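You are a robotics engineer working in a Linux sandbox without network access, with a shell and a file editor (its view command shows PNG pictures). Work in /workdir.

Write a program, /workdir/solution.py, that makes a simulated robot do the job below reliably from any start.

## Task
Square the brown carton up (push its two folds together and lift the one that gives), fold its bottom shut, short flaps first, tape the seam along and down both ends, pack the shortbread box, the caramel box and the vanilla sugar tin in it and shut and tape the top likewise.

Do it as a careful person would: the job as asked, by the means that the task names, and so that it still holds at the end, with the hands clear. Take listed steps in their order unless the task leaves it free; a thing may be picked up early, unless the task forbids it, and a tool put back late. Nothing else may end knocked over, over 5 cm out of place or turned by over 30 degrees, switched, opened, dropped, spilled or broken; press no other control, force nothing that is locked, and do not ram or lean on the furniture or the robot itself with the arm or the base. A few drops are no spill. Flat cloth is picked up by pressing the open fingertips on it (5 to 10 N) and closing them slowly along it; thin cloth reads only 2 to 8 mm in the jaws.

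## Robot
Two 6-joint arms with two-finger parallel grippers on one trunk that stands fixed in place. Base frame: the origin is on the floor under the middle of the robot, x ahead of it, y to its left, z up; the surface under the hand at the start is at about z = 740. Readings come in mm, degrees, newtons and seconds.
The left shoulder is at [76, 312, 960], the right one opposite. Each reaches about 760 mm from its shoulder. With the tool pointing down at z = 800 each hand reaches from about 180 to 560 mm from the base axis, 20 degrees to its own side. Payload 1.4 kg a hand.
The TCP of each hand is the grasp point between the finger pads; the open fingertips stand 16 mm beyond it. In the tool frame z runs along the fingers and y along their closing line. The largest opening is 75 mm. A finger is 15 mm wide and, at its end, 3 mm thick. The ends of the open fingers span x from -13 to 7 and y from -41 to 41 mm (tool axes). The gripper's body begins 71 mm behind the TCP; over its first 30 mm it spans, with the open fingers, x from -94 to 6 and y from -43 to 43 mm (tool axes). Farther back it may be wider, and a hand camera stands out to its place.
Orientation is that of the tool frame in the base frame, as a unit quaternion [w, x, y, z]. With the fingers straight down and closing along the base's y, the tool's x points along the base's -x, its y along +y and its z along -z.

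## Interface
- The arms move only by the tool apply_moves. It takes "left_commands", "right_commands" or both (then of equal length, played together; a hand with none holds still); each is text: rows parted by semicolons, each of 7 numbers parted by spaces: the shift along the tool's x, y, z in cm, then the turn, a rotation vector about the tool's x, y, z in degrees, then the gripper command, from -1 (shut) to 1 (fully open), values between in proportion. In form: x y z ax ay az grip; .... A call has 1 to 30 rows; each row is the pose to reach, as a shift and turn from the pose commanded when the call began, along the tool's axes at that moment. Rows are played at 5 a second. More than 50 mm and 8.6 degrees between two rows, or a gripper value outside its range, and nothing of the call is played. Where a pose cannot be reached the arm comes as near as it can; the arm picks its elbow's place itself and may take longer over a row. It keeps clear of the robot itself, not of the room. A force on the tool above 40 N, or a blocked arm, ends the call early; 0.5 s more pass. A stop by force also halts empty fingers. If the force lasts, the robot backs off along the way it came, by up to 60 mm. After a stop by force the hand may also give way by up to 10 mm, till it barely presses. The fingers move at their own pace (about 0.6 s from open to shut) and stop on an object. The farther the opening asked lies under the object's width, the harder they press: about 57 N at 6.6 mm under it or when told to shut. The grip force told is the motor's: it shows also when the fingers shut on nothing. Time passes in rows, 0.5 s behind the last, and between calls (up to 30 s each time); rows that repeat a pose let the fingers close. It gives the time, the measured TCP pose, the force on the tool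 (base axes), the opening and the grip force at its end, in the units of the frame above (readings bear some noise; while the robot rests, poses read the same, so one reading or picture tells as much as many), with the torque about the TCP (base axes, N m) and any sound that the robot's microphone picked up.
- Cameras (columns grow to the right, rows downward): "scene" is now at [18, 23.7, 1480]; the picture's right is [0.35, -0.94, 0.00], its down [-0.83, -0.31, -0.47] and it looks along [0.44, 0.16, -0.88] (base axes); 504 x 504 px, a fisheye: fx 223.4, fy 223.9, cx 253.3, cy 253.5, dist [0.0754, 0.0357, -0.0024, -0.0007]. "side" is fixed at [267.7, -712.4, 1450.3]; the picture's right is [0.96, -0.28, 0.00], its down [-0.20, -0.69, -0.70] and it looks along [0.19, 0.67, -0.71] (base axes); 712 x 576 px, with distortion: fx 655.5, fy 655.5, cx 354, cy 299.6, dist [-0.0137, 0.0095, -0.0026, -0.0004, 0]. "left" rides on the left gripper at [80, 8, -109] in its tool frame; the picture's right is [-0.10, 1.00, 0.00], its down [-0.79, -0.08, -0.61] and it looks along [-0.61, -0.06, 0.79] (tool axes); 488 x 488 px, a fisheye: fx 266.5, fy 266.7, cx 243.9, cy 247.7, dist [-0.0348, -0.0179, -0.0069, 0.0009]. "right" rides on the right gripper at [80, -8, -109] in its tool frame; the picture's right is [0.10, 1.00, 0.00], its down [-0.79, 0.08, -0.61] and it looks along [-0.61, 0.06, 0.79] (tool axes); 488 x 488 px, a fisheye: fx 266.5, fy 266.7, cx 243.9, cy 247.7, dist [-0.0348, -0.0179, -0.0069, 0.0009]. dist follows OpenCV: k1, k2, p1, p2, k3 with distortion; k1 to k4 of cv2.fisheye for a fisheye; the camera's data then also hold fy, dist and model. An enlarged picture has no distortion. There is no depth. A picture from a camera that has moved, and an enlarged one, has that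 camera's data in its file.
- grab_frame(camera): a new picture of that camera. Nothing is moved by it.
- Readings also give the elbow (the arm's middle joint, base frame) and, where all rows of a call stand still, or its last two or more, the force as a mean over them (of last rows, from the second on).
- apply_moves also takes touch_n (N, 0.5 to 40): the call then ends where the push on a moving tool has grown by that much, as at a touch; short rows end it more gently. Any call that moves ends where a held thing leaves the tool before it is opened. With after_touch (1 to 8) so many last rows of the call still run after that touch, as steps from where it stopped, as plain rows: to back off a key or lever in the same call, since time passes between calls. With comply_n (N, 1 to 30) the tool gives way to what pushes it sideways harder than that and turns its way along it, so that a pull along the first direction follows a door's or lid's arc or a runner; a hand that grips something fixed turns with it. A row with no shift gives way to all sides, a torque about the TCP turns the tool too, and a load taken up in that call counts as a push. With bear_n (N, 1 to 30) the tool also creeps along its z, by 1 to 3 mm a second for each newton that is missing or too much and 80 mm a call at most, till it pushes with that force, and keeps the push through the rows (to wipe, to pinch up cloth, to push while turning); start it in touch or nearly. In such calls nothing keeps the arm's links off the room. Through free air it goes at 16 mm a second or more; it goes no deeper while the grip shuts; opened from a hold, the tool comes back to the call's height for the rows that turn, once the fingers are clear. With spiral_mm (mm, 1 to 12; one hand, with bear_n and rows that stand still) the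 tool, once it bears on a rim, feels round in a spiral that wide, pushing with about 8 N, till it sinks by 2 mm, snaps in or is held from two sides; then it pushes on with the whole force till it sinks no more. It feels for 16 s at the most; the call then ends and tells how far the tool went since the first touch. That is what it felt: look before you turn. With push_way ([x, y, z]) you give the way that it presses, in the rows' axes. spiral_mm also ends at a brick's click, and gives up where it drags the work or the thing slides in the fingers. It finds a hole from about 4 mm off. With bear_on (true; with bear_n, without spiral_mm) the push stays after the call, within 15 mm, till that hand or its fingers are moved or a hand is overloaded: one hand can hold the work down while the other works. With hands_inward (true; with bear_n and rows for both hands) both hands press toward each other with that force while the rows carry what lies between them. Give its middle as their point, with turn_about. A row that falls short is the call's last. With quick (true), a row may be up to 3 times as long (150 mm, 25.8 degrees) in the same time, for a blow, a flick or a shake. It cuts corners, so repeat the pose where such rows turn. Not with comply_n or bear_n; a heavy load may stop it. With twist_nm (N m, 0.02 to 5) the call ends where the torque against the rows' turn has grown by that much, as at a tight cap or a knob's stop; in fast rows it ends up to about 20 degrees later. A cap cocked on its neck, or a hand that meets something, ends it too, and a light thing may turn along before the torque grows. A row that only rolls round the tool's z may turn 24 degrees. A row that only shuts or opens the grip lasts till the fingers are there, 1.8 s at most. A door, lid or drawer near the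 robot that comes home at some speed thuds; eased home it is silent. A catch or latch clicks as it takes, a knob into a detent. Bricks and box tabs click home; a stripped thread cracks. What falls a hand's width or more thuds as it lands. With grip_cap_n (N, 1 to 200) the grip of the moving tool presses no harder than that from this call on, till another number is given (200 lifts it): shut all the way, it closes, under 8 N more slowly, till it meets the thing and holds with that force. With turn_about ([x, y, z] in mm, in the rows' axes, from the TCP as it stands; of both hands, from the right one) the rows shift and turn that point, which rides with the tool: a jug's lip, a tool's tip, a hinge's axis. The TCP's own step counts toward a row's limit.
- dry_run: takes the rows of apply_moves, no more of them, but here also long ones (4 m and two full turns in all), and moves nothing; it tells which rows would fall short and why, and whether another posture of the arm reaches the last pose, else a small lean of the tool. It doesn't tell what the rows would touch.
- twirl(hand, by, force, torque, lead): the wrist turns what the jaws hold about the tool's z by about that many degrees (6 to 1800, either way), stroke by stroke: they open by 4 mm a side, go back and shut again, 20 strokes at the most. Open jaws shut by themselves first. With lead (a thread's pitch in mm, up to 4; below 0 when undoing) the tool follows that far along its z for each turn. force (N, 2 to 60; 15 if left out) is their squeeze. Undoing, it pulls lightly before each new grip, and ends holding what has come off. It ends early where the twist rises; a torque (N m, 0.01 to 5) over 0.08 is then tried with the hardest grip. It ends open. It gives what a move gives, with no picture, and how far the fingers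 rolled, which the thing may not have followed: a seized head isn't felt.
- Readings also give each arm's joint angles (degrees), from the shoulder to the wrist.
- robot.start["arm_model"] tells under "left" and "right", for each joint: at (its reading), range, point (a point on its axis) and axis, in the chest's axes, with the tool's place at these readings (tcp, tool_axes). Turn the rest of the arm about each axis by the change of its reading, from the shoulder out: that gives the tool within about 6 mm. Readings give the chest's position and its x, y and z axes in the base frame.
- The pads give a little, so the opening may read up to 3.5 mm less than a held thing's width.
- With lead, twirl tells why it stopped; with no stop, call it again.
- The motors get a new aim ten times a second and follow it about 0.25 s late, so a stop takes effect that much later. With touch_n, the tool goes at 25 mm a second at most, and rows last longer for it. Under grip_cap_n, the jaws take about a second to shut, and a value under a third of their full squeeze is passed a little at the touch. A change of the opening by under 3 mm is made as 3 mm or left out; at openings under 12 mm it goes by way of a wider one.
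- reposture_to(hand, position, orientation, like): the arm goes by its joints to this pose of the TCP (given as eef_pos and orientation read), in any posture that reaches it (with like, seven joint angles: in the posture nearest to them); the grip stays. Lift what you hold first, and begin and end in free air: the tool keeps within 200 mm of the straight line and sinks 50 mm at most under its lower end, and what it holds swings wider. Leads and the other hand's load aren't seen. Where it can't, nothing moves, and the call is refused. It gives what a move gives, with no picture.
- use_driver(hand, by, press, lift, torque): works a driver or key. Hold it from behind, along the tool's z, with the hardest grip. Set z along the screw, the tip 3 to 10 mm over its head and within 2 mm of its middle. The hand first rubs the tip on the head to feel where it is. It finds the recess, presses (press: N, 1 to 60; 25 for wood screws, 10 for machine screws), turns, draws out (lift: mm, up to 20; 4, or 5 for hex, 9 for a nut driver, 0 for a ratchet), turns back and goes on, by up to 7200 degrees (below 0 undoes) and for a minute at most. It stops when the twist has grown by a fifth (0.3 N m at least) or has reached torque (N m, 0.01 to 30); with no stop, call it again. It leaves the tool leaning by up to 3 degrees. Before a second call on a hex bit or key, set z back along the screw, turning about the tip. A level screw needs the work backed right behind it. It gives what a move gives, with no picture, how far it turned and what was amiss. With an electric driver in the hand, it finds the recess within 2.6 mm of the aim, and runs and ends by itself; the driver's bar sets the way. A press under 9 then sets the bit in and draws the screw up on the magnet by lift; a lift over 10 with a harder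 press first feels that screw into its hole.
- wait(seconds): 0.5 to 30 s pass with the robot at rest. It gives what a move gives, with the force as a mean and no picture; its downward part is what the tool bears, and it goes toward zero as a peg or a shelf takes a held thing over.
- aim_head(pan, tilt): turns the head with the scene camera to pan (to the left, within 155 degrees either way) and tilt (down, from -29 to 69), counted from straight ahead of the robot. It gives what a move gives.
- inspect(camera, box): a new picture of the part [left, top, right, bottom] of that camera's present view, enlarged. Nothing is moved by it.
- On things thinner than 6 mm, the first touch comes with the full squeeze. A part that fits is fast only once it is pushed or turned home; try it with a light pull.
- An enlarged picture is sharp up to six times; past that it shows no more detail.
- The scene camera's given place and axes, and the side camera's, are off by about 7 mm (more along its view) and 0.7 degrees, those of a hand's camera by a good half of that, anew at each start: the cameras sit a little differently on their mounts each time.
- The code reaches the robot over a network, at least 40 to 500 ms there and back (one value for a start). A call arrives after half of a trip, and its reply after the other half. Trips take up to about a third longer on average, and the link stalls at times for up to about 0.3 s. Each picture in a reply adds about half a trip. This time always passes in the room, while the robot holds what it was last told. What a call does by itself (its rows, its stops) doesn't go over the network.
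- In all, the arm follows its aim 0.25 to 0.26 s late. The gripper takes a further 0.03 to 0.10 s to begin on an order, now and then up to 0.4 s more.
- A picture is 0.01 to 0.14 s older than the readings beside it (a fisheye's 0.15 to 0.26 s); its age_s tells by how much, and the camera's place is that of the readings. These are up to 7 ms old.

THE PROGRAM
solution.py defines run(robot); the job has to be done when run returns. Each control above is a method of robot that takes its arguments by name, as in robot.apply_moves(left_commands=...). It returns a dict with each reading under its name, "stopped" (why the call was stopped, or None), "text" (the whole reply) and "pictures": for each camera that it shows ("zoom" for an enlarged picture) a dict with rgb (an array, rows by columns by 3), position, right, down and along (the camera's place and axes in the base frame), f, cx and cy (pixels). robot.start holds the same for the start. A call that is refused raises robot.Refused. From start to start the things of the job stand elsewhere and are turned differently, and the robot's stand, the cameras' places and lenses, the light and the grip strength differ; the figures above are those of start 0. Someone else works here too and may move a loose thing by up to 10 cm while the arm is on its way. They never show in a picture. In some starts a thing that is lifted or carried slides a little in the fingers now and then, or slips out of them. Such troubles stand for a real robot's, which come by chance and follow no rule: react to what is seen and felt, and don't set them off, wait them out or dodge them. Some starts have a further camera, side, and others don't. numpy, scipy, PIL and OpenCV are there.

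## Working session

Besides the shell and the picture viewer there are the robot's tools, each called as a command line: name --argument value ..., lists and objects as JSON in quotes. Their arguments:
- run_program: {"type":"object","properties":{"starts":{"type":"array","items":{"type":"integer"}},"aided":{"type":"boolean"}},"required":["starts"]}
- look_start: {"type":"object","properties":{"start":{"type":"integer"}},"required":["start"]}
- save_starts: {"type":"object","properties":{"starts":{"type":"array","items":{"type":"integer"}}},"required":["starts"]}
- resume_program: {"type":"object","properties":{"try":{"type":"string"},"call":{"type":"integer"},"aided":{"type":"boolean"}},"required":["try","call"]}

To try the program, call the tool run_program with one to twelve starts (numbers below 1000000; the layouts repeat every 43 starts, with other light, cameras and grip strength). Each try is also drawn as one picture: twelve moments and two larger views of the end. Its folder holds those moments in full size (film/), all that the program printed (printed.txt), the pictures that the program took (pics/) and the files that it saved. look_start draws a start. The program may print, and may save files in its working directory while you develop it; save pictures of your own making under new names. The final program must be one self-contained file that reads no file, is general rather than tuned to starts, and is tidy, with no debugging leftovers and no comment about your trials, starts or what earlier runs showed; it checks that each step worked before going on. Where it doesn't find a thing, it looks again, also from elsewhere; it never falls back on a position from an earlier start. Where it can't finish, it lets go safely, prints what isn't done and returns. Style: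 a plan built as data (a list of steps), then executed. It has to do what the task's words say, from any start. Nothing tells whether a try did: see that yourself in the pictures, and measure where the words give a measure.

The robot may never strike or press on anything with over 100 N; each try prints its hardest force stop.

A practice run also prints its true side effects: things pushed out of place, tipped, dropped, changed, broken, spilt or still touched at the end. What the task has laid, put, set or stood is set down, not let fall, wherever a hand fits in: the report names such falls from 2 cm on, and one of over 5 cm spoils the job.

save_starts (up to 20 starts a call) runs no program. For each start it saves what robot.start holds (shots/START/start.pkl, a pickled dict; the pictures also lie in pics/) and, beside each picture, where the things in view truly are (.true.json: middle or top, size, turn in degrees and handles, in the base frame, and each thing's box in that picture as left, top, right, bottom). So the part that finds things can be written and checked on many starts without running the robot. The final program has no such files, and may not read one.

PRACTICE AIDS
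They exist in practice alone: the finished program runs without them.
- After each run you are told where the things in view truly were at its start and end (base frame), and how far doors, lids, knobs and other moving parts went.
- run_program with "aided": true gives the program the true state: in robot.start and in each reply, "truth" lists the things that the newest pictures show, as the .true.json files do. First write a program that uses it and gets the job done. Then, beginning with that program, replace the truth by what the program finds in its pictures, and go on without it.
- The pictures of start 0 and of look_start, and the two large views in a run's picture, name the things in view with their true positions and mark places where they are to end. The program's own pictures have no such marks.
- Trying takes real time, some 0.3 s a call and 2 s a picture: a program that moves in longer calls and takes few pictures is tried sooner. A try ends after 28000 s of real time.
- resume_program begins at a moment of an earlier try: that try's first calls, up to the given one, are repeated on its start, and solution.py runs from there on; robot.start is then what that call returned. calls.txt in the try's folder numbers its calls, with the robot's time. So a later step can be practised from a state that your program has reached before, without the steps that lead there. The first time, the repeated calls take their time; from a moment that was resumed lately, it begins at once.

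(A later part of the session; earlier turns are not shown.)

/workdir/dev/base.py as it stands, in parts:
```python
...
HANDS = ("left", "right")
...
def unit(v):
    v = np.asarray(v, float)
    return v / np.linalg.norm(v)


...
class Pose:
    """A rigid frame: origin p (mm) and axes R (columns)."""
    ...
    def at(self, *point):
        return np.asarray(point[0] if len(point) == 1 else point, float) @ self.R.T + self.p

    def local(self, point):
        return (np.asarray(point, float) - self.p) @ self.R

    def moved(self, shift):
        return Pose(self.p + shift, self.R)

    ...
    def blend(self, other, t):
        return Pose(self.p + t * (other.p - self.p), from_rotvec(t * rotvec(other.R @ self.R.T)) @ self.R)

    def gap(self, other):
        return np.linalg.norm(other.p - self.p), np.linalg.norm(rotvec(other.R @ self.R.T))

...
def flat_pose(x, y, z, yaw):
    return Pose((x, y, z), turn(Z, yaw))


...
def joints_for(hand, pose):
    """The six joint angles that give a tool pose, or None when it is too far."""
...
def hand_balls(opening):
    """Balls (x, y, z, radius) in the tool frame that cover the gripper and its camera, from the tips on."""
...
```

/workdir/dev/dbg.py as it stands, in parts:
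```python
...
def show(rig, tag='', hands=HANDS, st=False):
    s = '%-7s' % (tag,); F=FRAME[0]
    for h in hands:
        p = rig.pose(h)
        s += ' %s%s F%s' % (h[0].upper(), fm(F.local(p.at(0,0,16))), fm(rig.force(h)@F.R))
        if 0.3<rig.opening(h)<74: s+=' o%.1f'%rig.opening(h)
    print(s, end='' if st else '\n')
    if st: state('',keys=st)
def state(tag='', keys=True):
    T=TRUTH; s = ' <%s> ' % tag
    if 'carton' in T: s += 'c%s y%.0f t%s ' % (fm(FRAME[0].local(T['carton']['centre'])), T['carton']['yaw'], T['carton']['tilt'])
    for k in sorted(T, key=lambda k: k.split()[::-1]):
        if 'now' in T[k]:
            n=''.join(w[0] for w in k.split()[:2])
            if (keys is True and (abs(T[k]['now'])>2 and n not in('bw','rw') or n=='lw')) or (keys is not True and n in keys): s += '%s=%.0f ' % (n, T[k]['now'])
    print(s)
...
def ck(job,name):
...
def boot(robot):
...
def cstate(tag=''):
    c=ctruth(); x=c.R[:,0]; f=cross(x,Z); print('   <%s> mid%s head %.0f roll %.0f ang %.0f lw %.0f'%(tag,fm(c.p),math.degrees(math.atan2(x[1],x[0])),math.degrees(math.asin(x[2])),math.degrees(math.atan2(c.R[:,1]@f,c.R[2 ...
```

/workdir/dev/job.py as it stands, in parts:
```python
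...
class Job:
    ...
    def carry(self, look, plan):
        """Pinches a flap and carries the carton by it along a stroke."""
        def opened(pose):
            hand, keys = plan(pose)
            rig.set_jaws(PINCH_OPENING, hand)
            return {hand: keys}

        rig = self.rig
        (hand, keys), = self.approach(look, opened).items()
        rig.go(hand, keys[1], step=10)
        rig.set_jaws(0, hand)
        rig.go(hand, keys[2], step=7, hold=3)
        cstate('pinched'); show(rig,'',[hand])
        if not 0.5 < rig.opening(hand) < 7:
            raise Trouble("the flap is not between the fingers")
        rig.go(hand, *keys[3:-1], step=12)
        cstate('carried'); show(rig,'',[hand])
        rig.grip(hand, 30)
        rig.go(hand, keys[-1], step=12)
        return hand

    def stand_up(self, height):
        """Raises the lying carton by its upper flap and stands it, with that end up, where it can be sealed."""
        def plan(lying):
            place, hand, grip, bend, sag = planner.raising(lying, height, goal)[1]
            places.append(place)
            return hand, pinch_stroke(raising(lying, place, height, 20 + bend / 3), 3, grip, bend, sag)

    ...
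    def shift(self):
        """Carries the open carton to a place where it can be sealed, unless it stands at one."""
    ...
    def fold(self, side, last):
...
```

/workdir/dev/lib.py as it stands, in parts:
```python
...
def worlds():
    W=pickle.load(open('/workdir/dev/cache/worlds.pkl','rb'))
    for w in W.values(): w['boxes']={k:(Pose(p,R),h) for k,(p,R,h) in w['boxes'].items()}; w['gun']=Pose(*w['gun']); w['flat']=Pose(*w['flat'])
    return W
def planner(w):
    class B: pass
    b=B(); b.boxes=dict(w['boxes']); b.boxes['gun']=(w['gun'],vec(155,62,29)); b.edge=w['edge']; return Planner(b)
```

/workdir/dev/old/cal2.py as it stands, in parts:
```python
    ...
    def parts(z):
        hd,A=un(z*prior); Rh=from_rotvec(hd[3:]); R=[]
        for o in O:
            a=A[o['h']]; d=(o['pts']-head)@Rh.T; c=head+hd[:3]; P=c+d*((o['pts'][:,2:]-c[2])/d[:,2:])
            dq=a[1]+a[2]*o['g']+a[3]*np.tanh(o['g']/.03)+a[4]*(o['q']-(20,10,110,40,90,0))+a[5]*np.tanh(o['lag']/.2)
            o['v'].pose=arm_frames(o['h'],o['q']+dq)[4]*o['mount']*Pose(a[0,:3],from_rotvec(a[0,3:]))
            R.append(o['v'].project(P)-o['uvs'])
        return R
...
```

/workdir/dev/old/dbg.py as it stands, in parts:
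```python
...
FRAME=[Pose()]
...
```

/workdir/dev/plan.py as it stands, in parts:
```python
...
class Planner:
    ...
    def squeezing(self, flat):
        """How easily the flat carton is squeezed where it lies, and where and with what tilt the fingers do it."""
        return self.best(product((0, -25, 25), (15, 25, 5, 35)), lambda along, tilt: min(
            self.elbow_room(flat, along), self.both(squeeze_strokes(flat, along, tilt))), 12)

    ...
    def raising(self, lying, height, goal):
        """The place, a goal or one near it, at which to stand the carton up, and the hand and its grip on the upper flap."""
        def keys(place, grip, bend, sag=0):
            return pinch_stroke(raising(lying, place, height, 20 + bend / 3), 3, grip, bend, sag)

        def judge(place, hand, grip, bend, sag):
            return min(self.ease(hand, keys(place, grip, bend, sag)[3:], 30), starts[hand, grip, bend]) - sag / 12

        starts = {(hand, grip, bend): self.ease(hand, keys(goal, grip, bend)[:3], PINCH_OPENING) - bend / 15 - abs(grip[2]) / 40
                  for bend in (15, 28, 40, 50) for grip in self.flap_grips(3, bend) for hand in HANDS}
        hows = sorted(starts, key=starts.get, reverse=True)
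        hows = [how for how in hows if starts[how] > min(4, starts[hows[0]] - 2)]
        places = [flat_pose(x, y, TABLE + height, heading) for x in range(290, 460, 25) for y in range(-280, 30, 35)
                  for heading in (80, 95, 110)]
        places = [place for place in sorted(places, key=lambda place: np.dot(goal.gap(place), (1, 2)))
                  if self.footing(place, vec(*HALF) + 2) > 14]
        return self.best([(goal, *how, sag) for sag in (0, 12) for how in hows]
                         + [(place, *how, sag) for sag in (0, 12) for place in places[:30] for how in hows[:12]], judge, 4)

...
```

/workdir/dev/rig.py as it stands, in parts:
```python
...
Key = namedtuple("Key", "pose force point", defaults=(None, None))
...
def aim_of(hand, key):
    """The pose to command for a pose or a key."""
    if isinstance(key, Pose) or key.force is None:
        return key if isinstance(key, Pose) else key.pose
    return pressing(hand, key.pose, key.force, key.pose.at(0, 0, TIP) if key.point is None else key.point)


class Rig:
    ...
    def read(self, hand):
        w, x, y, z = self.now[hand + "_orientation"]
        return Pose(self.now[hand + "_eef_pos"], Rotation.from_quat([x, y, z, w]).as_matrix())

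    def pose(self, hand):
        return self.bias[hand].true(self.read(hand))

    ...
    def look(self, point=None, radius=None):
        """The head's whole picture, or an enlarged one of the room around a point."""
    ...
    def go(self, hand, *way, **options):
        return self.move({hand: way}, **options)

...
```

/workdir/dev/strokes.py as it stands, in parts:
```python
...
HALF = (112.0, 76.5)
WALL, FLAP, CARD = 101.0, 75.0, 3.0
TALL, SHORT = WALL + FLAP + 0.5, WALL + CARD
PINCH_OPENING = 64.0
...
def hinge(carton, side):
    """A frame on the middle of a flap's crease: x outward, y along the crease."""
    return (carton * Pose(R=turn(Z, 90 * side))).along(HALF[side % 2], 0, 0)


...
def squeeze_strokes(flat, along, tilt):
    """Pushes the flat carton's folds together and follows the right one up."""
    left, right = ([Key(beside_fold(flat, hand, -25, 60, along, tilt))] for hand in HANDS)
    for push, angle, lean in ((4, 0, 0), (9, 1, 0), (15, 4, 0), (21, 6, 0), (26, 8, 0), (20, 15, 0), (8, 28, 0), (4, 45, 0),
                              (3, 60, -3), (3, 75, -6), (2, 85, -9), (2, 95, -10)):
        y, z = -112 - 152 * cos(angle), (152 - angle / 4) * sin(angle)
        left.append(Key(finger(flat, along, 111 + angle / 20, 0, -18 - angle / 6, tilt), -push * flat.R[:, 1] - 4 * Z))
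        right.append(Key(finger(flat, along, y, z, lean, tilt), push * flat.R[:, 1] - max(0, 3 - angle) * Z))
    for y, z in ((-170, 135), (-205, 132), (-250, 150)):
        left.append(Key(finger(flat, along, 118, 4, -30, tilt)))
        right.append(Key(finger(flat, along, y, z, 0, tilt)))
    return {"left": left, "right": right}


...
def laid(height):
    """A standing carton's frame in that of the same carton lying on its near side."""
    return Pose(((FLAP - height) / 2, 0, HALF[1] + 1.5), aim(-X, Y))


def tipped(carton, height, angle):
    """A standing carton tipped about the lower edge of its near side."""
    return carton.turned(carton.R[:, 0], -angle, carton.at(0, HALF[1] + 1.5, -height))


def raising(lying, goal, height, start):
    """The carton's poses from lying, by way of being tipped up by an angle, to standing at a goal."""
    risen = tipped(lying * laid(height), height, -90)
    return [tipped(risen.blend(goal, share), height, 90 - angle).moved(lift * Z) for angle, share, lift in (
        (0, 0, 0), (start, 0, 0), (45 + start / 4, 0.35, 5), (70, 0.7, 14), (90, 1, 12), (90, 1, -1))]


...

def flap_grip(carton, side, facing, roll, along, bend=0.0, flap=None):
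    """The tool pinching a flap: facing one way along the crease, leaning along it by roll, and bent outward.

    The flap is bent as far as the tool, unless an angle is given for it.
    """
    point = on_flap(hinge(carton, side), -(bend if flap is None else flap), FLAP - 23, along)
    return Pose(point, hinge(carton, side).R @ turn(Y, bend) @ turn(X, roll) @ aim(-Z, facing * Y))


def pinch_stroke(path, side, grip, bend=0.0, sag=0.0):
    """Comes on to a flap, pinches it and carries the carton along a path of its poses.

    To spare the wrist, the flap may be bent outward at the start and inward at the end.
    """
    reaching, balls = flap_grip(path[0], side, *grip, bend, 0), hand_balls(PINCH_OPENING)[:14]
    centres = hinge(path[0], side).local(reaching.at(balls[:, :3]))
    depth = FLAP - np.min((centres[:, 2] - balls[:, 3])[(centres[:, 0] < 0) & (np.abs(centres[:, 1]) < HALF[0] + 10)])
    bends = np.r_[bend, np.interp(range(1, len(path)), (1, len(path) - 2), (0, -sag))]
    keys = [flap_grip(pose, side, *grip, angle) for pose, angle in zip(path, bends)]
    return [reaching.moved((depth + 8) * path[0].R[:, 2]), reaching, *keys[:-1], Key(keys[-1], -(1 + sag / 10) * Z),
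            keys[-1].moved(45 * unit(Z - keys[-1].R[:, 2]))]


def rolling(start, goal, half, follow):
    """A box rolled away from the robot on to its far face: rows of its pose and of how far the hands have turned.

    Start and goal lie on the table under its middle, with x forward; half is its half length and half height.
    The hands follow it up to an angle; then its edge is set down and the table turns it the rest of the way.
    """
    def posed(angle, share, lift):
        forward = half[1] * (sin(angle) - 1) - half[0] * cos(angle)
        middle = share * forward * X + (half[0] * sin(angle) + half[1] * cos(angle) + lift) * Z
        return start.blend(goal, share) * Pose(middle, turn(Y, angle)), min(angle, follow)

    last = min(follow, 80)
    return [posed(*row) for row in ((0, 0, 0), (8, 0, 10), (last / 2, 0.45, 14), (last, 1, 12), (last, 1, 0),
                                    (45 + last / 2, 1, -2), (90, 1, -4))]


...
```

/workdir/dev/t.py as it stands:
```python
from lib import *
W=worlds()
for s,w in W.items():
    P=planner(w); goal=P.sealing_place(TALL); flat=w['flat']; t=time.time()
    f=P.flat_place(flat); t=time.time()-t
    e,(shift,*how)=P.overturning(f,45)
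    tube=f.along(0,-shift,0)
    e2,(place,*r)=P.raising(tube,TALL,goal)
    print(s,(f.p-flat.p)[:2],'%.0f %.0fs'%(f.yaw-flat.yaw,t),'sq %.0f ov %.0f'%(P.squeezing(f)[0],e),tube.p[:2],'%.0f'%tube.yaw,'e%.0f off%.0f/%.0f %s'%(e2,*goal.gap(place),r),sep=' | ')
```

run_program --starts '[2,0]' --aided true

```text
start 2: the program crashed; ended at 243 s after 108 calls; force stops 0; side effects: parcel front bottom is still touched; picture: runs/065_start2/film.png
truly, at the start (base frame, mm): brown carton middle [352.0, -149.0, 742.0], turned -92.0 degrees; shortbread box middle [535.0, 68.0, 769.0], turned 85.0 degrees; brown carton inside top [307.0, -147.0, 818.0], turned -92.0 degrees; caramel box middle [430.0, 73.0, 766.0], turned 90.0 degrees; vanilla sugar tin middle [325.0, 89.0, 768.0], turned 94.0 degrees; brown carton left bottom flap middle [268.0, -110.0, 748.0], turned to 0.0 degrees (shut 90.0, open 0.0); brown carton front bottom flap middle [263.0, -145.0, 742.0], turned to 0.0 degrees (shut 90.0, open 0.0); brown carton left wall middle [353.0, -114.0, 748.0], turned to 2.0 degrees (shut 90.0, open 0.0); brown carton back bottom flap middle [257.0, -295.0, 751.0], turned to 0.0 degrees (shut 90.0, open 0.0); brown carton back wall middle [345.0, -299.0, 751.0], turned to 178.0 degrees (shut 90.0, open 0.0); brown carton left top flap middle [438.0, -117.0, 748.0], turned to 0.0 degrees (shut 90.0, open 0.0); brown carton front top flap middle [441.0, -153.0, 742.0], turned to 0.0 degrees (shut 90.0, open 0.0); brown carton back top flap middle [434.0, -302.0, 751.0], turned to 0.0 degrees (shut 90.0, open 0.0); sweets board middle [430.0, 73.0, 744.0], turned 90.0 degrees; red tape gun middle [343.0, -512.0, 778.0], turned 4.0 degrees
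truly, at the end (base frame, mm): brown carton middle [414.0, -146.0, 742.0], turned -95.0 degrees; shortbread box middle [535.0, 68.0, 769.0], turned 85.0 degrees; brown carton inside top [369.0, -142.0, 818.0], turned -95.0 degrees; caramel box middle [430.0, 73.0, 766.0], turned 90.0 degrees; vanilla sugar tin middle [325.0, 89.0, 768.0], turned 94.0 degrees; brown carton left bottom flap middle [333.0, -103.0, 748.0], turned to -0.0 degrees (shut 90.0, open 0.0); brown carton right wall middle [396.0, -330.0, 744.0], turned to 2.0 degrees (shut 90.0, open 0.0); brown carton right bottom flap middle [312.0, -322.0, 744.0], turned to 0.1 degrees (shut 90.0, open 0.0); brown carton left wall middle [417.0, -111.0, 748.0], turned to 2.0 degrees (shut 90.0, open 0.0); red tape gun middle [343.0, -512.0, 778.0], turned 4.0 degrees; tape board middle [355.0, -514.0, 744.0], turned -91.0 degrees; brown carton front bottom flap middle [325.0, -137.0, 742.0], turned to 0.4 degrees (shut 90.0, open 0.0); brown carton back wall middle [400.0, -295.0, 751.0], turned to 178.0 degrees (shut 90.0, open 0.0); sweets board middle [430.0, 73.0, 744.0], turned 90.0 degrees; brown carton back bottom flap middle [311.0, -287.0, 751.0], turned to 0.0 degrees (shut 90.0, open 0.0); brown carton left top flap middle [502.0, -119.0, 748.0], turned to 0.0 degrees (shut 90.0, open 0.0)
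truly, parts that move: brown carton left bottom flap turns from 90 (shut) to 0 (open) degrees: 0 at the start, 0 to 0 on the way, -0 at the end; brown carton front bottom flap turns from 90 (shut) to 0 (open) degrees: 0 at the start, 0 to 0.4 on the way, 0.4 at the end; brown carton left wall turns from 90 (shut) to 0 (open) degrees: 2 at the start, 2 to 2 on the way, 2 at the end; brown carton back bottom flap turns from 90 (shut) to 0 (open) degrees: 0 at the start, 0 to 0 on the way, 0 at the end; brown carton back wall turns from 90 (shut) to 0 (open) degrees: 178 at the start, 178 to 178 on the way, 178 at the end; brown carton left top flap turns from 90 (shut) to 0 (open) degrees: 0 at the start, 0 to 0 on the way, 0 at the end; brown carton front top flap turns from 90 (shut) to 0 (open) degrees: 0 at the start, 0 to 0.1 on the way, 0.1 at the end; brown carton back top flap turns from 90 (shut) to 0 (open) degrees: 0 at the start, 0 to 0 on the way, 0 at the end
ck seen 80
   !stop 108 stopped in row 5 (left hand): the arm was blocked (hand on something o
        L(370 -30 741) F(-0 1 0) R(360 -406 759) F(-0 0 1) <> c(414 -145 742) y-96 t0 lw=2 
Traceback (most recent call last):
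  File "solution.py", line 1769, in run
    job.make_room(); job.squeeze(); state('squeezed %d'%b.skew); job.square(); state('square %d'%b.skew); ck(job,'square')
                     ~~~~~~~~~~~^^
  File "solution.py", line 1568, in squeeze
    rig.move({hand: keys[stage:stage + 1] for hand, keys in strokes.items()}, step=8)
    ~~~~~~~~^^^^^^^^^^^^^^^^^^^^^^^^^^^^^^^^^^^^^^^^^^^^^^^^^^^^^^^^^^^^^^^^^^^^^^^^^
  File "solution.py", line 458, in move
    raise Trouble("a move was stopped: %s" % stopped)
<run_path>.Trouble: a move was stopped: stopped in row 5 (left hand): the arm was blocked (hand on something outside); the commanded pose is now the measured one

start 0: the program crashed; ended at 340 s after 134 calls; force stops 0; side effects: none; picture: runs/065_start0/film.png
truly, at the start (base frame, mm): brown carton middle [430.0, -99.0, 742.0], turned -92.0 degrees; shortbread box middle [607.0, 149.0, 769.0], turned 58.0 degrees; brown carton inside top [385.0, -97.0, 818.0], turned -92.0 degrees; caramel box middle [517.0, 203.0, 766.0], turned 62.0 degrees; vanilla sugar tin middle [431.0, 266.0, 768.0], turned 66.0 degrees; brown carton front bottom flap middle [341.0, -95.0, 742.0], turned to 0.0 degrees (shut 90.0, open 0.0); brown carton left bottom flap middle [346.0, -60.0, 748.0], turned to 0.0 degrees (shut 90.0, open 0.0); brown carton back bottom flap middle [334.0, -245.0, 751.0], turned to 0.0 degrees (shut 90.0, open 0.0); brown carton left wall middle [431.0, -64.0, 748.0], turned to 2.0 degrees (shut 90.0, open 0.0); brown carton right bottom flap middle [337.0, -280.0, 744.0], turned to -0.0 degrees (shut 90.0, open 0.0); brown carton back wall middle [423.0, -249.0, 751.0], turned to 178.0 degrees (shut 90.0, open 0.0); brown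 carton right wall middle [421.0, -284.0, 744.0], turned to 2.0 degrees (shut 90.0, open 0.0); brown carton left top flap middle [516.0, -67.0, 748.0], turned to 0.0 degrees (shut 90.0, open 0.0); brown carton front top flap middle [518.0, -103.0, 742.0], turned to 0.0 degrees (shut 90.0, open 0.0); brown carton back top flap middle [512.0, -252.0, 751.0], turned to 0.0 degrees (shut 90.0, open 0.0); brown carton right top flap middle [506.0, -287.0, 744.0], turned to -0.0 degrees (shut 90.0, open 0.0)
truly, at the end (base frame, mm): brown carton middle [446.0, -158.0, 742.0], turned -97.0 degrees; shortbread box middle [607.0, 149.0, 769.0], turned 58.0 degrees; brown carton inside top [402.0, -152.0, 818.0], turned -97.0 degrees; caramel box middle [517.0, 203.0, 766.0], turned 62.0 degrees; vanilla sugar tin middle [431.0, 266.0, 768.0], turned 66.0 degrees; brown carton right bottom flap middle [345.0, -272.0, 817.0], turned to 0.2 degrees (shut 90.0, open 0.0); red tape gun middle [486.0, -567.0, 778.0], turned -7.0 degrees; tape board middle [497.0, -571.0, 744.0], turned -102.0 degrees; brown carton right wall middle [430.0, -283.0, 817.0], turned to 79.2 degrees (shut 90.0, open 0.0); brown carton back bottom flap middle [354.0, -174.0, 892.0], turned to 1.6 degrees (shut 90.0, open 0.0); brown carton right top flap middle [514.0, -294.0, 817.0], turned to 0.0 degrees (shut 90.0, open 0.0)
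truly, parts that move: brown carton front bottom flap turns from 90 (shut) to 0 (open) degrees: 0 at the start, 0 to 5.8 on the way, 0.7 at the end; brown carton left bottom flap turns from 90 (shut) to 0 (open) degrees: 0 at the start, -0.1 to 0 on the way, -0 at the end; brown carton back bottom flap turns from 90 (shut) to 0 (open) degrees: 0 at the start, 0 to 6.6 on the way, 1.6 at the end; brown carton left wall turns from 90 (shut) to 0 (open) degrees: 2 at the start, 2 to 132.8 on the way, 79.2 at the end; brown carton right bottom flap turns from 90 (shut) to 0 (open) degrees: -0 at the start, -0 to 0.2 on the way, 0.2 at the end; brown carton back wall turns from 90 (shut) to 0 (open) degrees: 178 at the start, 47.2 to 178 on the way, 100.8 at the end; brown carton right wall turns from 90 (shut) to 0 (open) degrees: 2 at the start, 2 to 132.8 on the way, 79.2 at the end; brown carton left top flap turns from 90 (shut) to 0 (open) degrees: 0 at the start, 0 to 0 on the way, 0 at the end
ck seen 80
 <squeezed 42> c(434 -100 742) y-93 t0 lw=40 
 <over> c(433 -160 742) y-94 t0 lw=133 
 <square 90> c(433 -160 742) y-94 t0 lw=89 
ck square 117
  plan sealing_place [420.0 -170.0 916.5 | x -0.42 0.91 0.00]
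  see lying car (432 -158 -4) sc 0.50 k0 err (-0.7 2.0 0.1)
  plan raising ('12', ([420.0 -170.0 916.5 | x -0.42 0.91 0.00], 'left', (1, -50, 20.0), 40, 0))
  see lying car (438 -157 -6) sc 0.47 (retry 0.29) k0 err (-2.8 2.3 -0.7)
  plan raising ('12', ([420.0 -170.0 916.5 | x -0.42 0.91 0.00], 'left', (1, -70, 28.0), 28, 0))
Traceback (most recent call last):
  File "solution.py", line 1771, in run
    job.stand_up(TALL); job.shift(); state('stood'); ck(job,'stood')
    ~~~~~~~~~~~~^^^^^^
  File "solution.py", line 1627, in stand_up
    hand = self.carry(bench.find_tube, plan)
  File "solution.py", line 1605, in carry
    (hand, keys), = self.approach(look, opened).items()
                    ~~~~~~~~~~~~~^^^^^^^^^^^^^^
  File "solution.py", line 1526, in approach
    pose = look()
  File "solution.py", line 1279, in find_tube
    pose, best = self.find("lying carton", [Shape(tube_panels(skew, self.length)) for skew in skews], self.carton, shift, 10, 0.43)
                 ~~~~~~~~~^^^^^^^^^^^^^^^^^^^^^^^^^^^^^^^^^^^^^^^^^^^^^^^^^^^^^^^^^^^^^^^^^^^^^^^^^^^^^^^^^^^^^^^^^^^^^^^^^^^^^^^^^
  File "solution.py", line 1739, in _f
    SC.clear(); P,k=_find(self,name,shapes,guess,shift,swing,needed); T=None
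                    ~~~~~^^^^^^^^^^^^^^^^^^^^^^^^^^^^^^^^^^^^^^^^^^^
  File "solution.py", line 1235, in find
    raise Trouble("the %s was not found" % name)
<run_path>.Trouble: the lying carton was not found
```

```bash
cd /workdir; tail -8 runs/065_start2/calls.txt | cut -c1-260; echo; tail -18 runs/065_start0/calls.txt | cut -c1-200; ls runs/065_start0/pics | grep png | tail -8 | tr '\n' ' '; cat dev/sheet.py
```

```text
101 229.7 s apply_moves
102 231.6 s apply_moves
103 233.8 s apply_moves
104 235.5 s apply_moves
105 237.2 s apply_moves
106 239.1 s apply_moves
107 241.0 s apply_moves
108 243.2 s apply_moves

117 274.9 s inspect
118 279.2 s inspect
119 288.0 s apply_moves
120 288.1 s inspect
121 296.8 s apply_moves
122 298.8 s apply_moves
123 303.0 s apply_moves
124 303.1 s inspect
125 312.9 s apply_moves
126 316.7 s apply_moves
127 316.8 s inspect
128 325.5 s apply_moves
129 327.9 s apply_moves
130 328.0 s inspect
131 333.6 s apply_moves
132 334.7 s wait
133 334.8 s grab_frame
134 339.8 s apply_moves
137_zoom.png 147_zoom.png 148_zoom.png 151_zoom.png 156_zoom.png 160_zoom.png 163_zoom.png 167_right.png #!/usr/bin/env python3
"""sheet.py [run|last] [first] [count] [cols] [width] : contact sheet of a run's pictures -> /tmp/a.png ; prints printed.txt with -p"""
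import sys,glob,os
from PIL import Image, ImageDraw
a=sys.argv[1:]
run=sorted(glob.glob('/workdir/runs/*'),key=lambda p:int(os.path.basename(p).split('_')[0]))[-1] if not a or a[0]=='last' else glob.glob('/workdir/runs/%03d_*'%int(a[0]))[0]
files=[f for f in sorted(glob.glob(run+'/pics/*.png')) if not os.path.basename(f).startswith('000_')]
files=[f for f in files if not os.environ.get('Z') or 'zoom' in f]
sel=a[1] if len(a)>1 else ':'
if ':' in sel:
    lo,hi=sel.split(':'); files=files[int(lo) if lo else None:int(hi) if hi else None]
else:
    files=[f for n in sel.split(',') for f in files if int(os.path.basename(f).split('_')[0])==int(n)]
cols=int(a[2]) if len(a)>2 else 3
w=int(a[3]) if len(a)>3 else 520
ims=[Image.open(f).convert('RGB') for f in files]
h=max(int(w*i.height/i.width) for i in ims)
W=Image.new('RGB',(w*min(cols,len(ims)),h*((len(ims)+cols-1)//cols)))
for k,(f,i) in enumerate(zip(files,ims)):
    i=i.resize((w,int(w*i.height/i.width)),Image.LANCZOS); ImageDraw.Draw(i).text((3,3),os.path.basename(f),fill=(255,255,0))
    W.paste(i,(w*(k%cols),h*(k//cols)))
W.save('/tmp/a.png'); print(run,len(ims),W.size)
```

```bash
cd /workdir/dev; sed -i "s|glob.glob('/workdir/runs/%03d_\*'%int(a\[0\]))\[0\]|glob.glob('/workdir/runs/%03d_start%s'%(int(a[0].split('_')[0]),(a[0].split('_')+['*'])[1]))[0]|" sheet.py; ./sheet.py 65_0 147,151,156,160,163,167 3 480
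```

```text
/workdir/runs/065_start0 6 (1440, 960)
```

View /tmp/a.png

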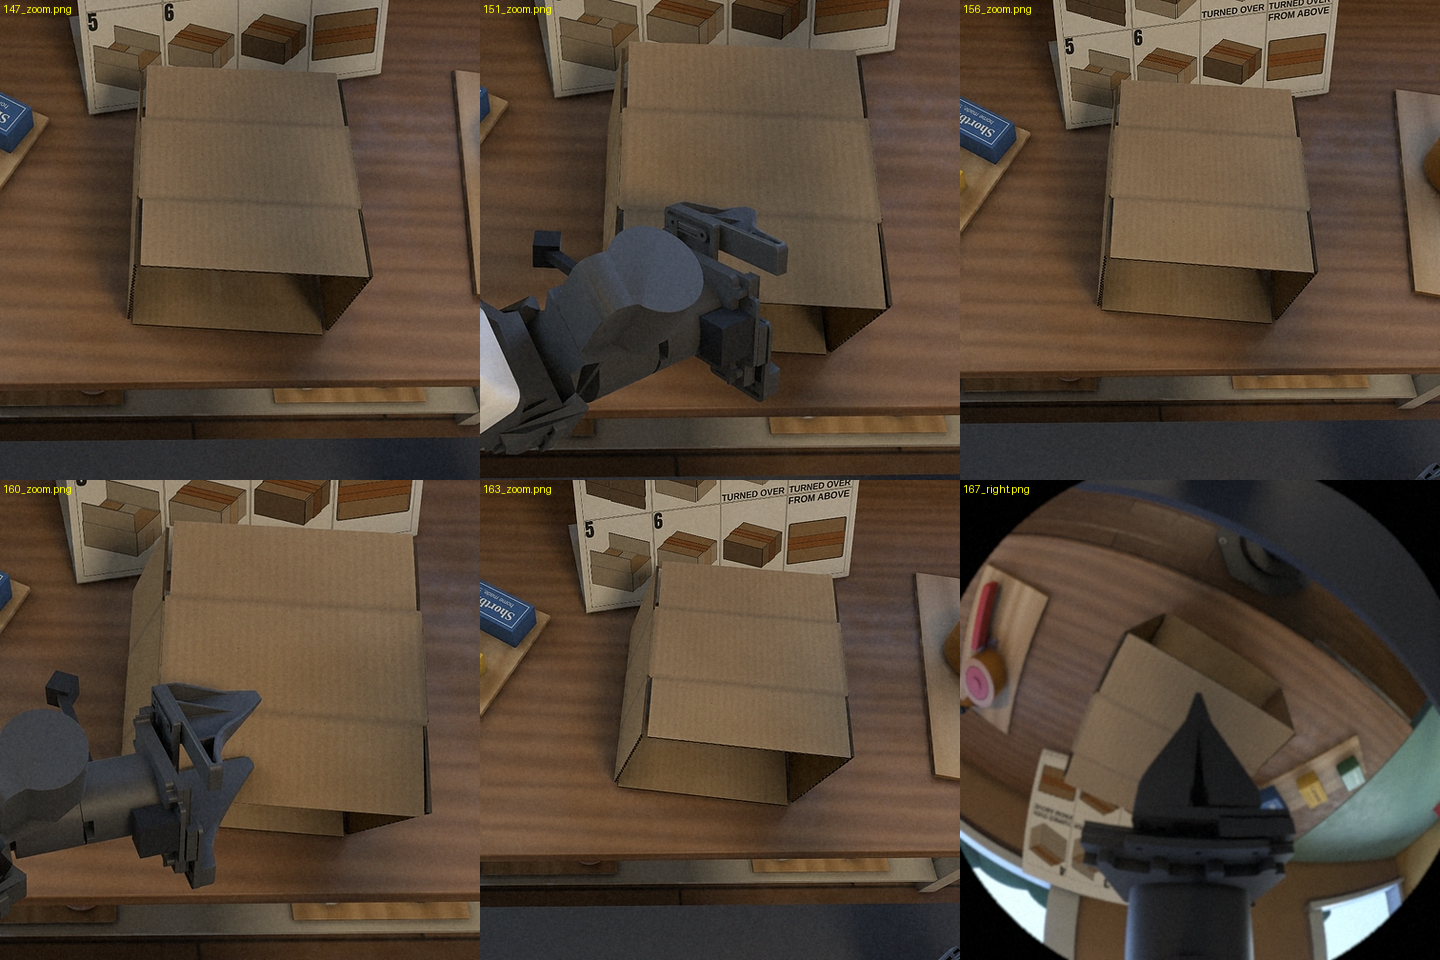

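```bash
cd /workdir/dev; cat > t2.py <<'E'
from lib import *
W=worlds()
for s,flat in ((2,flat_pose(414,-145,740,-5.5)),(0,W[0]['flat']),(14,W[14]['flat'].moved(40*X)),(13,W[13]['flat'])):
    P=planner(W[s]); e,how=P.squeezing(flat); S=squeeze_strokes(flat,*how); print(s,e,how)
    for h in HANDS:
        print('  ',h,*[(joints_for(h,aim_of(h,k))-joints_for(h,k.pose)).round() for k in S[h][4:6]], '%.0f mm %.0f deg'%S[h][5].pose.gap(aim_of(h,S[h][5])))
E
python3 t2.py; grep -h "blocked" ../runs/*/printed.txt | cut -c1-150 | sort | uniq -c | head; grep -A12 "ck dragged\|^ *[0-9] .*L(" ../runs/060_start2/printed.txt | cut -c1-120 | head -16
```

```text
2 1.3607076367028483 (-25, 25)
   left [  6.  -1.  -3. -14. -16.   5.] [  7.  -1.  -4. -18. -20.   6.] 161 mm 33 deg
   right [  5.   1.   2.   8. -21.   5.] [  6.   1.   2.  10. -26.   7.] 128 mm 32 deg
0 15.0 (0, 15)
   left [  6.  -0.  -2. -13. -16.   5.] [  7.  -1.  -3. -17. -20.   6.] 149 mm 30 deg
   right [  5.   0.   1.   4. -22.   5.] [  7.   0.   1.   5. -27.   7.] 127 mm 29 deg
14 15.0 (0, 15)
   left [  6.   1.  -0.  -3. -19.   5.] [  8.   1.  -0.  -4. -24.   6.] 128 mm 27 deg
   right [  5.  -1.  -2. -10. -21.   5.] [  6.  -1.  -3. -12. -26.   7.] 136 mm 32 deg
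13 0.5028134377363074 (25, 15)
   left [  6.  -1.  -2. -17. -14.   5.] [  8.  -1.  -3. -21. -18.   6.] 172 mm 33 deg
   right [  7.   1.   2.  10. -21.   5.] [  9.   1.   2.  13. -26.   7.] 165 mm 32 deg
      1         L(-11 105 4) d(0 0 0) F(-2 0 -0) R(-0 -265 9) d(0 0 0) F(-0 -1 0) STOP:12 (left hand): the arm was blocked (hand on something outsi <> c(-4 -4
      1    !stop 108 stopped in row 5 (left hand): the arm was blocked (hand on something o
      1 <run_path>.Trouble: a move was stopped: stopped in row 5 (left hand): the arm was blocked (hand on something outside); the commanded pose is now the m
      1 push36  L(-5 105 4) d(0 0 0) F(-1 2 -0) R(-1 -262 10) d(0 0 0) F(1 -1 -1) STOP:5 (right hand): the arm was blocked; the commanded pose is n <> c(-4 -3
```

```bash
cd /workdir; cut -c1-130 runs/060_start2/printed.txt | head -30; echo; cut -c1-130 runs/059_start2/printed.txt | head -30
```

```text
(np.float64(1.3890118700097105), (-25, 15))
  see flat cart (362 -215 -2) sc 0.65 k0 err (-0.6 -1.0 0.6)
  see flat cart (362 -215 -2) sc 0.65 k0 err (-0.6 -1.0 0.6)
  see flat cart (362 -215 -2) sc 0.66 k0 err (-0.6 -1.0 0.8)
touch   L(-32 95 0) F(-1 3 9)
touch   L(-32 126 -7) F(-0 0 5)
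touch   R(-31 -238 -0) F(-2 -0 9)
touch   R(-32 -269 -8) F(-2 0 1)
s1      L(-30 110 0) F(-2 6 6) R(-32 -264 0) F(-1 -5 5) <> c(5 -2 2) y-94 t0 lw=2 
s2      L(-31 108 1) F(-0 9 5) R(-33 -262 -0) F(-1 -10 1) <> c(5 -2 2) y-94 t0 lw=2 
s3      L(-31 106 2) F(-1 15 6) R(-29 -260 9) F(-1 -14 1) <> c(6 -1 4) y-94 t1 lw=2 
s4      L(-32 104 4) F(-3 21 4) R(-27 -258 15) F(1 -21 -0) <> c(7 -1 2) y-93 t0 lw=8 
s5      L(-32 103 4) F(-1 25 4) R(-27 -256 22) F(1 -25 2) <> c(7 -1 2) y-93 t0 lw=10 
s6      L(-32 105 3) F(-2 19 5) R(-27 -253 39) F(-2 -18 3) <> c(6 -1 2) y-93 t0 lw=17 
  see lying car (372 -135 -4) sc 0.55 k7 err (-1.0 2.7 -0.1)
 <squeezed 42> c(8 2 2) y-94 t0 lw=40 
ck squeezed 117
  see lying car (373 -135 -4) sc 0.55 k0 err (-0.4 2.7 -0.2)
  plan overturning ('3', (100, 0, 35))
  see lying car (373 -135 -4) sc 0.54 k0 err (-0.4 2.7 -0.2)
  see lying car (364 -238 -2) sc 0.49 k1 err (-0.2 5.2 -0.4)
 <square 70> c(4 -103 2) y-92 t0 lw=69 
ck square 127

  see flat cart (347 -224 -2) sc 0.70 k0 err (-2.2 -0.5 0.1)
d1      L(31 34 19) F(-1 1 1) R(31 -187 17) F(1 -0 -0) <> c(2 1 2) y-92 t0 lw=2 
d2      L(25 42 1) F(-0 1 4) R(27 -187 4) F(0 0 1) <> c(2 1 2) y-92 t0 lw=2 
d3      L(46 58 1) F(-2 0 3) R(54 -169 4) F(1 -1 2) <> c(16 11 2) y-93 t0 lw=2 
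d4      L(44 56 2) F(-1 1 0) R(50 -171 5) F(1 -1 -0) <> c(16 11 2) y-93 t0 lw=2 
d5      L(47 52 54) F(-2 2 -1) R(48 -168 57) F(1 -0 -1) <> c(16 11 2) y-93 t0 lw=2 
  see flat cart (362 -215 -2) sc 0.66 k0 err (-0.6 -1.0 0.8)
ck dragged 93
[np.float64(14.775819573367656), np.float64(16.411310776001002), np.float64(7.3890118700097105), np.float64(6.033479942691031)] (n
s1      L(27 121 18) F(0 0 0) R(26 -274 17) F(1 0 1) <> c(2 1 2) y-93 t0 lw=2 
s2      L(20 126 -4) F(-0 -0 0) R(23 -273 1) F(1 -0 1) <> c(2 1 2) y-93 t0 lw=2 
s3      L(23 88 12) F(1 0 0) R(18 -244 -3) F(-0 -2 1) <> c(2 19 3) y-94 t1 lw=2 
```

```bash
cd /workdir/dev; python3 - <<'E'
s=open('strokes.py').read()
s=s.replace("(21, 6, 0), (26, 8, 0), (20, 15, 0)","(20, 6, 0), (23, 8, 0), (19, 15, 0)")
s=s.replace('''    return [reaching.moved((depth + 8) * path[0].R[:, 2]), reaching, *keys[:-1], Key(keys[-1], -(1 + sag / 10) * Z),
''','''    outside = reaching.moved((depth + 16) * path[0].R[:, 2])
    return [outside.moved(60 * path[0].R[:, 1] * (path[0].R[2, 1] < -0.5) * -1), outside, reaching, *keys[:-1], Key(keys[-1], -(1 + sag / 10) * Z),
''')
s=s.replace("outside.moved(60 * path[0].R[:, 1] * (path[0].R[2, 1] < -0.5) * -1)","outside.moved(60 * abs(path[0].R[2, 1]) * Z)")
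open('strokes.py','w').write(s)
p=open('plan.py').read()
p=p.replace("keys(place, grip, bend, sag)[3:]","keys(place, grip, bend, sag)[4:]").replace("keys(goal, grip, bend)[:3]","keys(goal, grip, bend)[:4]")
open('plan.py','w').write(p)
j=open('job.py').read()
j=j.replace("rig.go(hand, keys[1], step=10)","rig.go(hand, *keys[1:3], step=10)").replace("rig.go(hand, keys[2], step=7, hold=3)","rig.go(hand, keys[3], step=7, hold=3)").replace("*keys[3:-1], step=12","*keys[4:-1], step=12")
open('job.py','w').write(j)
E
python3 t.py | cut -d'|' -f1,5-; cat > e.py <<'E'
def run(robot):
    job=boot(robot); rig,b=job.rig,job.bench; FRAME[0]=Pose(); QUIET[0]=False
    job.stand_up(TALL); job.shift(); state('stood'); ck(job,'stood')
    for k,last in ((0,130),(2,130),(1,95),(3,95)):
        state('flap %d'%job.fold(k,last)); ck(job,'f%d'%k)
E
cat > mk.sh <<'E'
#!/bin/bash
# usage: mk.sh exp.py [run[_start] checkpoint] -> builds ../solution.py from the parts
cd /workdir/dev
cat base.py rig.py $(cat parts.txt 2>/dev/null) dbg.py > ../solution.py
if [ -n "$2" ]; then r=${2%_*}; s='*'; [[ $2 == *_* ]] && s=${2#*_}; d=$(ls -d /workdir/runs/$(printf %03d $r)_start$s); f=$(find $d -name ck_$3.txt | head -1); echo "RESUME = $(cat $f)" >> ../solution.py; echo "try $(basename $d) call $(grep -o "^{'calls':[0-9]*" $f | cut -d: -f2)"; fi
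cat $1 >> ../solution.py && python3 lint.py
E
./mk.sh e.py 65_0 square
```

```text
0 | [ 427.7 -164. ] | -2 | e12 off0/0 ['left', (1, -70, 28.0), 40, 0]
1 | [ 471.4 -102.8] | -9 | e13 off0/0 ['left', (1, -50, 20.0), 28, 0]
2 | [ 389.7 -202. ] | -2 | e7 off0/0 ['left', (1, -70, 28.0), 50, 0]
4 | [ 499.7 -191.4] | 11 | e13 off0/0 ['left', (1, -50, 20.0), 28, 0]
5 | [ 464.7 -107.6] | 5 | e13 off0/0 ['left', (1, -50, 20.0), 28, 0]
6 | [ 499.  -170.4] | 8 | e13 off0/0 ['left', (1, -50, 20.0), 28, 0]
7 | [ 415.5 -103.5] | -6 | e11 off0/0 ['left', (1, -50, 20.0), 50, 0]
9 | [ 376.1 -165.2] | 5 | e5 off40/20 ['right', (1, 40, -40.0), 50, 12]
13 | [ 494.7 -174.8] | 6 | e13 off0/0 ['left', (1, -50, 20.0), 28, 0]
14 | [ 414.2 -105.8] | -12 | e12 off0/0 ['left', (1, -70, 28.0), 40, 0]
16 | [ 498. -170.] | 0 | e13 off0/0 ['left', (1, -50, 20.0), 28, 0]
try 065_start0 call 117
built
```

resume_program --try "065_start0" --call 117 --aided true

```text
start 0: the program crashed; ended at 345 s after 22 calls; force stops 0; side effects: none; picture: runs/066_start0/film.png
truly, at the start (base frame, mm): brown carton middle [430.0, -99.0, 742.0], turned -92.0 degrees; shortbread box middle [607.0, 149.0, 769.0], turned 58.0 degrees; brown carton inside top [385.0, -97.0, 818.0], turned -92.0 degrees; caramel box middle [517.0, 203.0, 766.0], turned 62.0 degrees; vanilla sugar tin middle [431.0, 266.0, 768.0], turned 66.0 degrees; brown carton front bottom flap middle [341.0, -95.0, 742.0], turned to 0.0 degrees (shut 90.0, open 0.0); brown carton left bottom flap middle [346.0, -60.0, 748.0], turned to 0.0 degrees (shut 90.0, open 0.0); brown carton back bottom flap middle [334.0, -245.0, 751.0], turned to 0.0 degrees (shut 90.0, open 0.0); brown carton left wall middle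 [431.0, -64.0, 748.0], turned to 2.0 degrees (shut 90.0, open 0.0); brown carton right bottom flap middle [337.0, -280.0, 744.0], turned to -0.0 degrees (shut 90.0, open 0.0); brown carton back wall middle [423.0, -249.0, 751.0], turned to 178.0 degrees (shut 90.0, open 0.0); brown carton right wall middle [421.0, -284.0, 744.0], turned to 2.0 degrees (shut 90.0, open 0.0); brown carton left top flap middle [516.0, -67.0, 748.0], turned to 0.0 degrees (shut 90.0, open 0.0); brown carton front top flap middle [518.0, -103.0, 742.0], turned to 0.0 degrees (shut 90.0, open 0.0); brown carton back top flap middle [512.0, -252.0, 751.0], turned to 0.0 degrees (shut 90.0, open 0.0); brown carton right top flap middle [506.0, -287.0, 744.0], turned to -0.0 degrees (shut 90.0, open 0.0)
truly, at the end (base frame, mm): brown carton middle [447.0, -128.0, 866.0], turned -49.0 degrees; shortbread box middle [607.0, 149.0, 769.0], turned 58.0 degrees; brown carton inside top [505.0, -78.0, 911.0], turned -49.0 degrees; caramel box middle [517.0, 203.0, 766.0], turned 62.0 degrees; vanilla sugar tin middle [431.0, 266.0, 768.0], turned 66.0 degrees; red tape gun middle [486.0, -567.0, 778.0], turned -7.0 degrees; tape board middle [497.0, -571.0, 744.0], turned -102.0 degrees
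truly, parts that move: brown carton front bottom flap turns from 90 (shut) to 0 (open) degrees: 0 at the start, 0 to 0.1 on the way, 0.1 at the end; brown carton left bottom flap turns from 90 (shut) to 0 (open) degrees: 0 at the start, -1.4 to 0 on the way, -1.4 at the end; brown carton back bottom flap turns from 90 (shut) to 0 (open) degrees: 0 at the start, -30.3 to 0 on the way, -9.6 at the end; brown carton left wall turns from 90 (shut) to 0 (open) degrees: 2 at the start, 2 to 132.8 on the way, 90.9 at the end; brown carton right bottom flap turns from 90 (shut) to 0 (open) degrees: -0 at the start, -0 to -0 on the way, 0 at the end; brown carton back wall turns from 90 (shut) to 0 (open) degrees: 178 at the start, 47.2 to 178 on the way, 89.1 at the end; brown carton right wall turns from 90 (shut) to 0 (open) degrees: 2 at the start, 2 to 132.8 on the way, 90.9 at the end; brown carton left top flap turns from 90 (shut) to 0 (open) degrees: 0 at the start, 0 to 0 on the way, -0 at the end
  plan sealing_place [420.0 -170.0 916.5 | x -0.42 0.91 0.00]
  see lying car (432 -158 -4) sc 0.50 k0 err (-0.7 2.0 0.1)
  plan raising ('12', ([420.0 -170.0 916.5 | x -0.42 0.91 0.00], 'left', (1, -50, 20.0), 40, 0))
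  see lying car (433 -158 -4) sc 0.51 (retry 0.42) k0 err (-0.1 2.0 0.1)
   <pinched> mid(437 -164 824) head 86 roll 0 ang 5 lw 87
        L(354 -151 934) F(1 -1 1) o2.6
   <carried> mid(496 -158 885) head 115 roll -2 ang 58 lw 90
        L(517 -136 1019) F(2 -0 8) o2.6
Traceback (most recent call last):
  File "solution.py", line 1770, in run
    job.stand_up(TALL); job.shift(); state('stood'); ck(job,'stood')
    ~~~~~~~~~~~~^^^^^^
  File "solution.py", line 1632, in stand_up
    bench.find_carton(30)
    ~~~~~~~~~~~~~~~~~^^^^
  File "solution.py", line 1287, in find_carton
    return self.note_carton(self.find("carton", [Shape(panels)], self.carton, shift, shift / 2, 0.3)[0], panels)
                            ~~~~~~~~~^^^^^^^^^^^^^^^^^^^^^^^^^^^^^^^^^^^^^^^^^^^^^^^^^^^^^^^^^^^^^^^
  File "solution.py", line 1740, in _f
    SC.clear(); P,k=_find(self,name,shapes,guess,shift,swing,needed); T=None
                    ~~~~~^^^^^^^^^^^^^^^^^^^^^^^^^^^^^^^^^^^^^^^^^^^
  File "solution.py", line 1236, in find
    raise Trouble("the %s was not found" % name)
<run_path>.Trouble: the carton was not found
```

```bash
cd /workdir/dev; python3 - <<'E'
s=open('strokes.py').read()
a=s.index('def raising('); b=s.index('def flap_grip(')
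s=s[:a]+'''def raising(lying, goal, height, bend, sag):
    """The carton's poses from lying to standing at a goal, each with the angle by which the pinched flap is bent outward.

    To spare the wrist, the flap is bent outward at the start and may sag inward at the end.
    """
    risen = tipped(lying * laid(height), height, -90)
    return [(tipped(risen.blend(goal, share), height, 90 - angle).moved(lift * Z), flap) for angle, share, lift, flap in (
        (0, 0, 0, bend), (28, 0, 2, max(10, bend - 24)), (50, 0.5, 24, 10), (78 - sag, 1, 26, 12), (78 - sag, 1, 0, 12),
        (90, 1, -1, -sag))]


def shifting(carton, goal):
    return [(carton.blend(goal, share).moved(lift * Z), 0) for share, lift in ((0, 0), (0, 14), (0.5, 14), (1, 14), (1, -1))]


'''+s[b:]
a=s.index('def pinch_stroke('); b=s.index('def rolling(')
s=s[:a]+'''def pinch_stroke(path, side, grip):
    """Comes on to a flap, pinches it and carries the carton along a path."""
    (start, bend), balls = path[0], hand_balls(PINCH_OPENING)[:14]
    reaching = flap_grip(start, side, *grip, bend, 0)
    centres = hinge(start, side).local(reaching.at(balls[:, :3]))
    depth = FLAP - np.min((centres[:, 2] - balls[:, 3])[(centres[:, 0] < 0) & (np.abs(centres[:, 1]) < HALF[0] + 10)])
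    outside = reaching.moved((depth + 16) * start.R[:, 2])
    keys = [flap_grip(pose, side, *grip, flap) for pose, flap in path]
    return [outside.moved(60 * (1 - start.R[2, 2]) * Z), outside, reaching, *keys[:-1], Key(keys[-1], -2 * Z),
            keys[-1].moved(45 * unit(Z - keys[-1].R[:, 2]))]


'''+s[b:]
open('strokes.py','w').write(s)
p=open('plan.py').read()
p=p.replace("pinch_stroke(raising(lying, place, height, 20 + bend / 3), 3, grip, bend, sag)","pinch_stroke(raising(lying, place, height, bend, sag), 3, grip)")
open('plan.py','w').write(p)
j=open('job.py').read()
j=j.replace("pinch_stroke(raising(lying, place, height, 20 + bend / 3), 3, grip, bend, sag)","pinch_stroke(raising(lying, place, height, bend, sag), 3, grip)")
j=j.replace('''        rig.go(hand, *keys[4:-1], step=12)
        cstate('carried'); show(rig,'',[hand])
''','''        for k in keys[4:-1]:
            rig.go(hand, k, step=12); rig.look()
            cstate('carried'); show(rig,'',[hand])
''')
open('job.py','w').write(j)
b=open('bench.py').read()
b=b.replace("self.carton, shift, 10, 0.43)","self.carton, shift, 10, 0.38)")
open('bench.py','w').write(b)
E
python3 t.py | cut -d'|' -f1,5-; ./mk.sh e.py 65_0 square
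```

```text
0 | [ 427.7 -164. ] | -2 | e12 off0/0 ['left', (1, -70, 28.0), 40, 0]
1 | [ 471.4 -102.8] | -9 | e13 off0/0 ['left', (1, -50, 20.0), 28, 0]
2 | [ 389.7 -202. ] | -2 | e7 off0/0 ['left', (1, -70, 28.0), 50, 0]
4 | [ 499.7 -191.4] | 11 | e13 off0/0 ['left', (1, -50, 20.0), 28, 0]
5 | [ 464.7 -107.6] | 5 | e13 off0/0 ['left', (1, -50, 20.0), 28, 0]
6 | [ 499.  -170.4] | 8 | e13 off0/0 ['left', (1, -50, 20.0), 28, 0]
7 | [ 415.5 -103.5] | -6 | e11 off0/0 ['left', (1, -50, 20.0), 50, 0]
9 | [ 376.1 -165.2] | 5 | e7 off11/35 ['right', (1, 40, -40.0), 50, 12]
13 | [ 494.7 -174.8] | 6 | e13 off0/0 ['left', (1, -50, 20.0), 28, 0]
14 | [ 414.2 -105.8] | -12 | e12 off0/0 ['left', (1, -70, 28.0), 40, 0]
16 | [ 498. -170.] | 0 | e13 off0/0 ['left', (1, -50, 20.0), 28, 0]
try 065_start0 call 117
built
```

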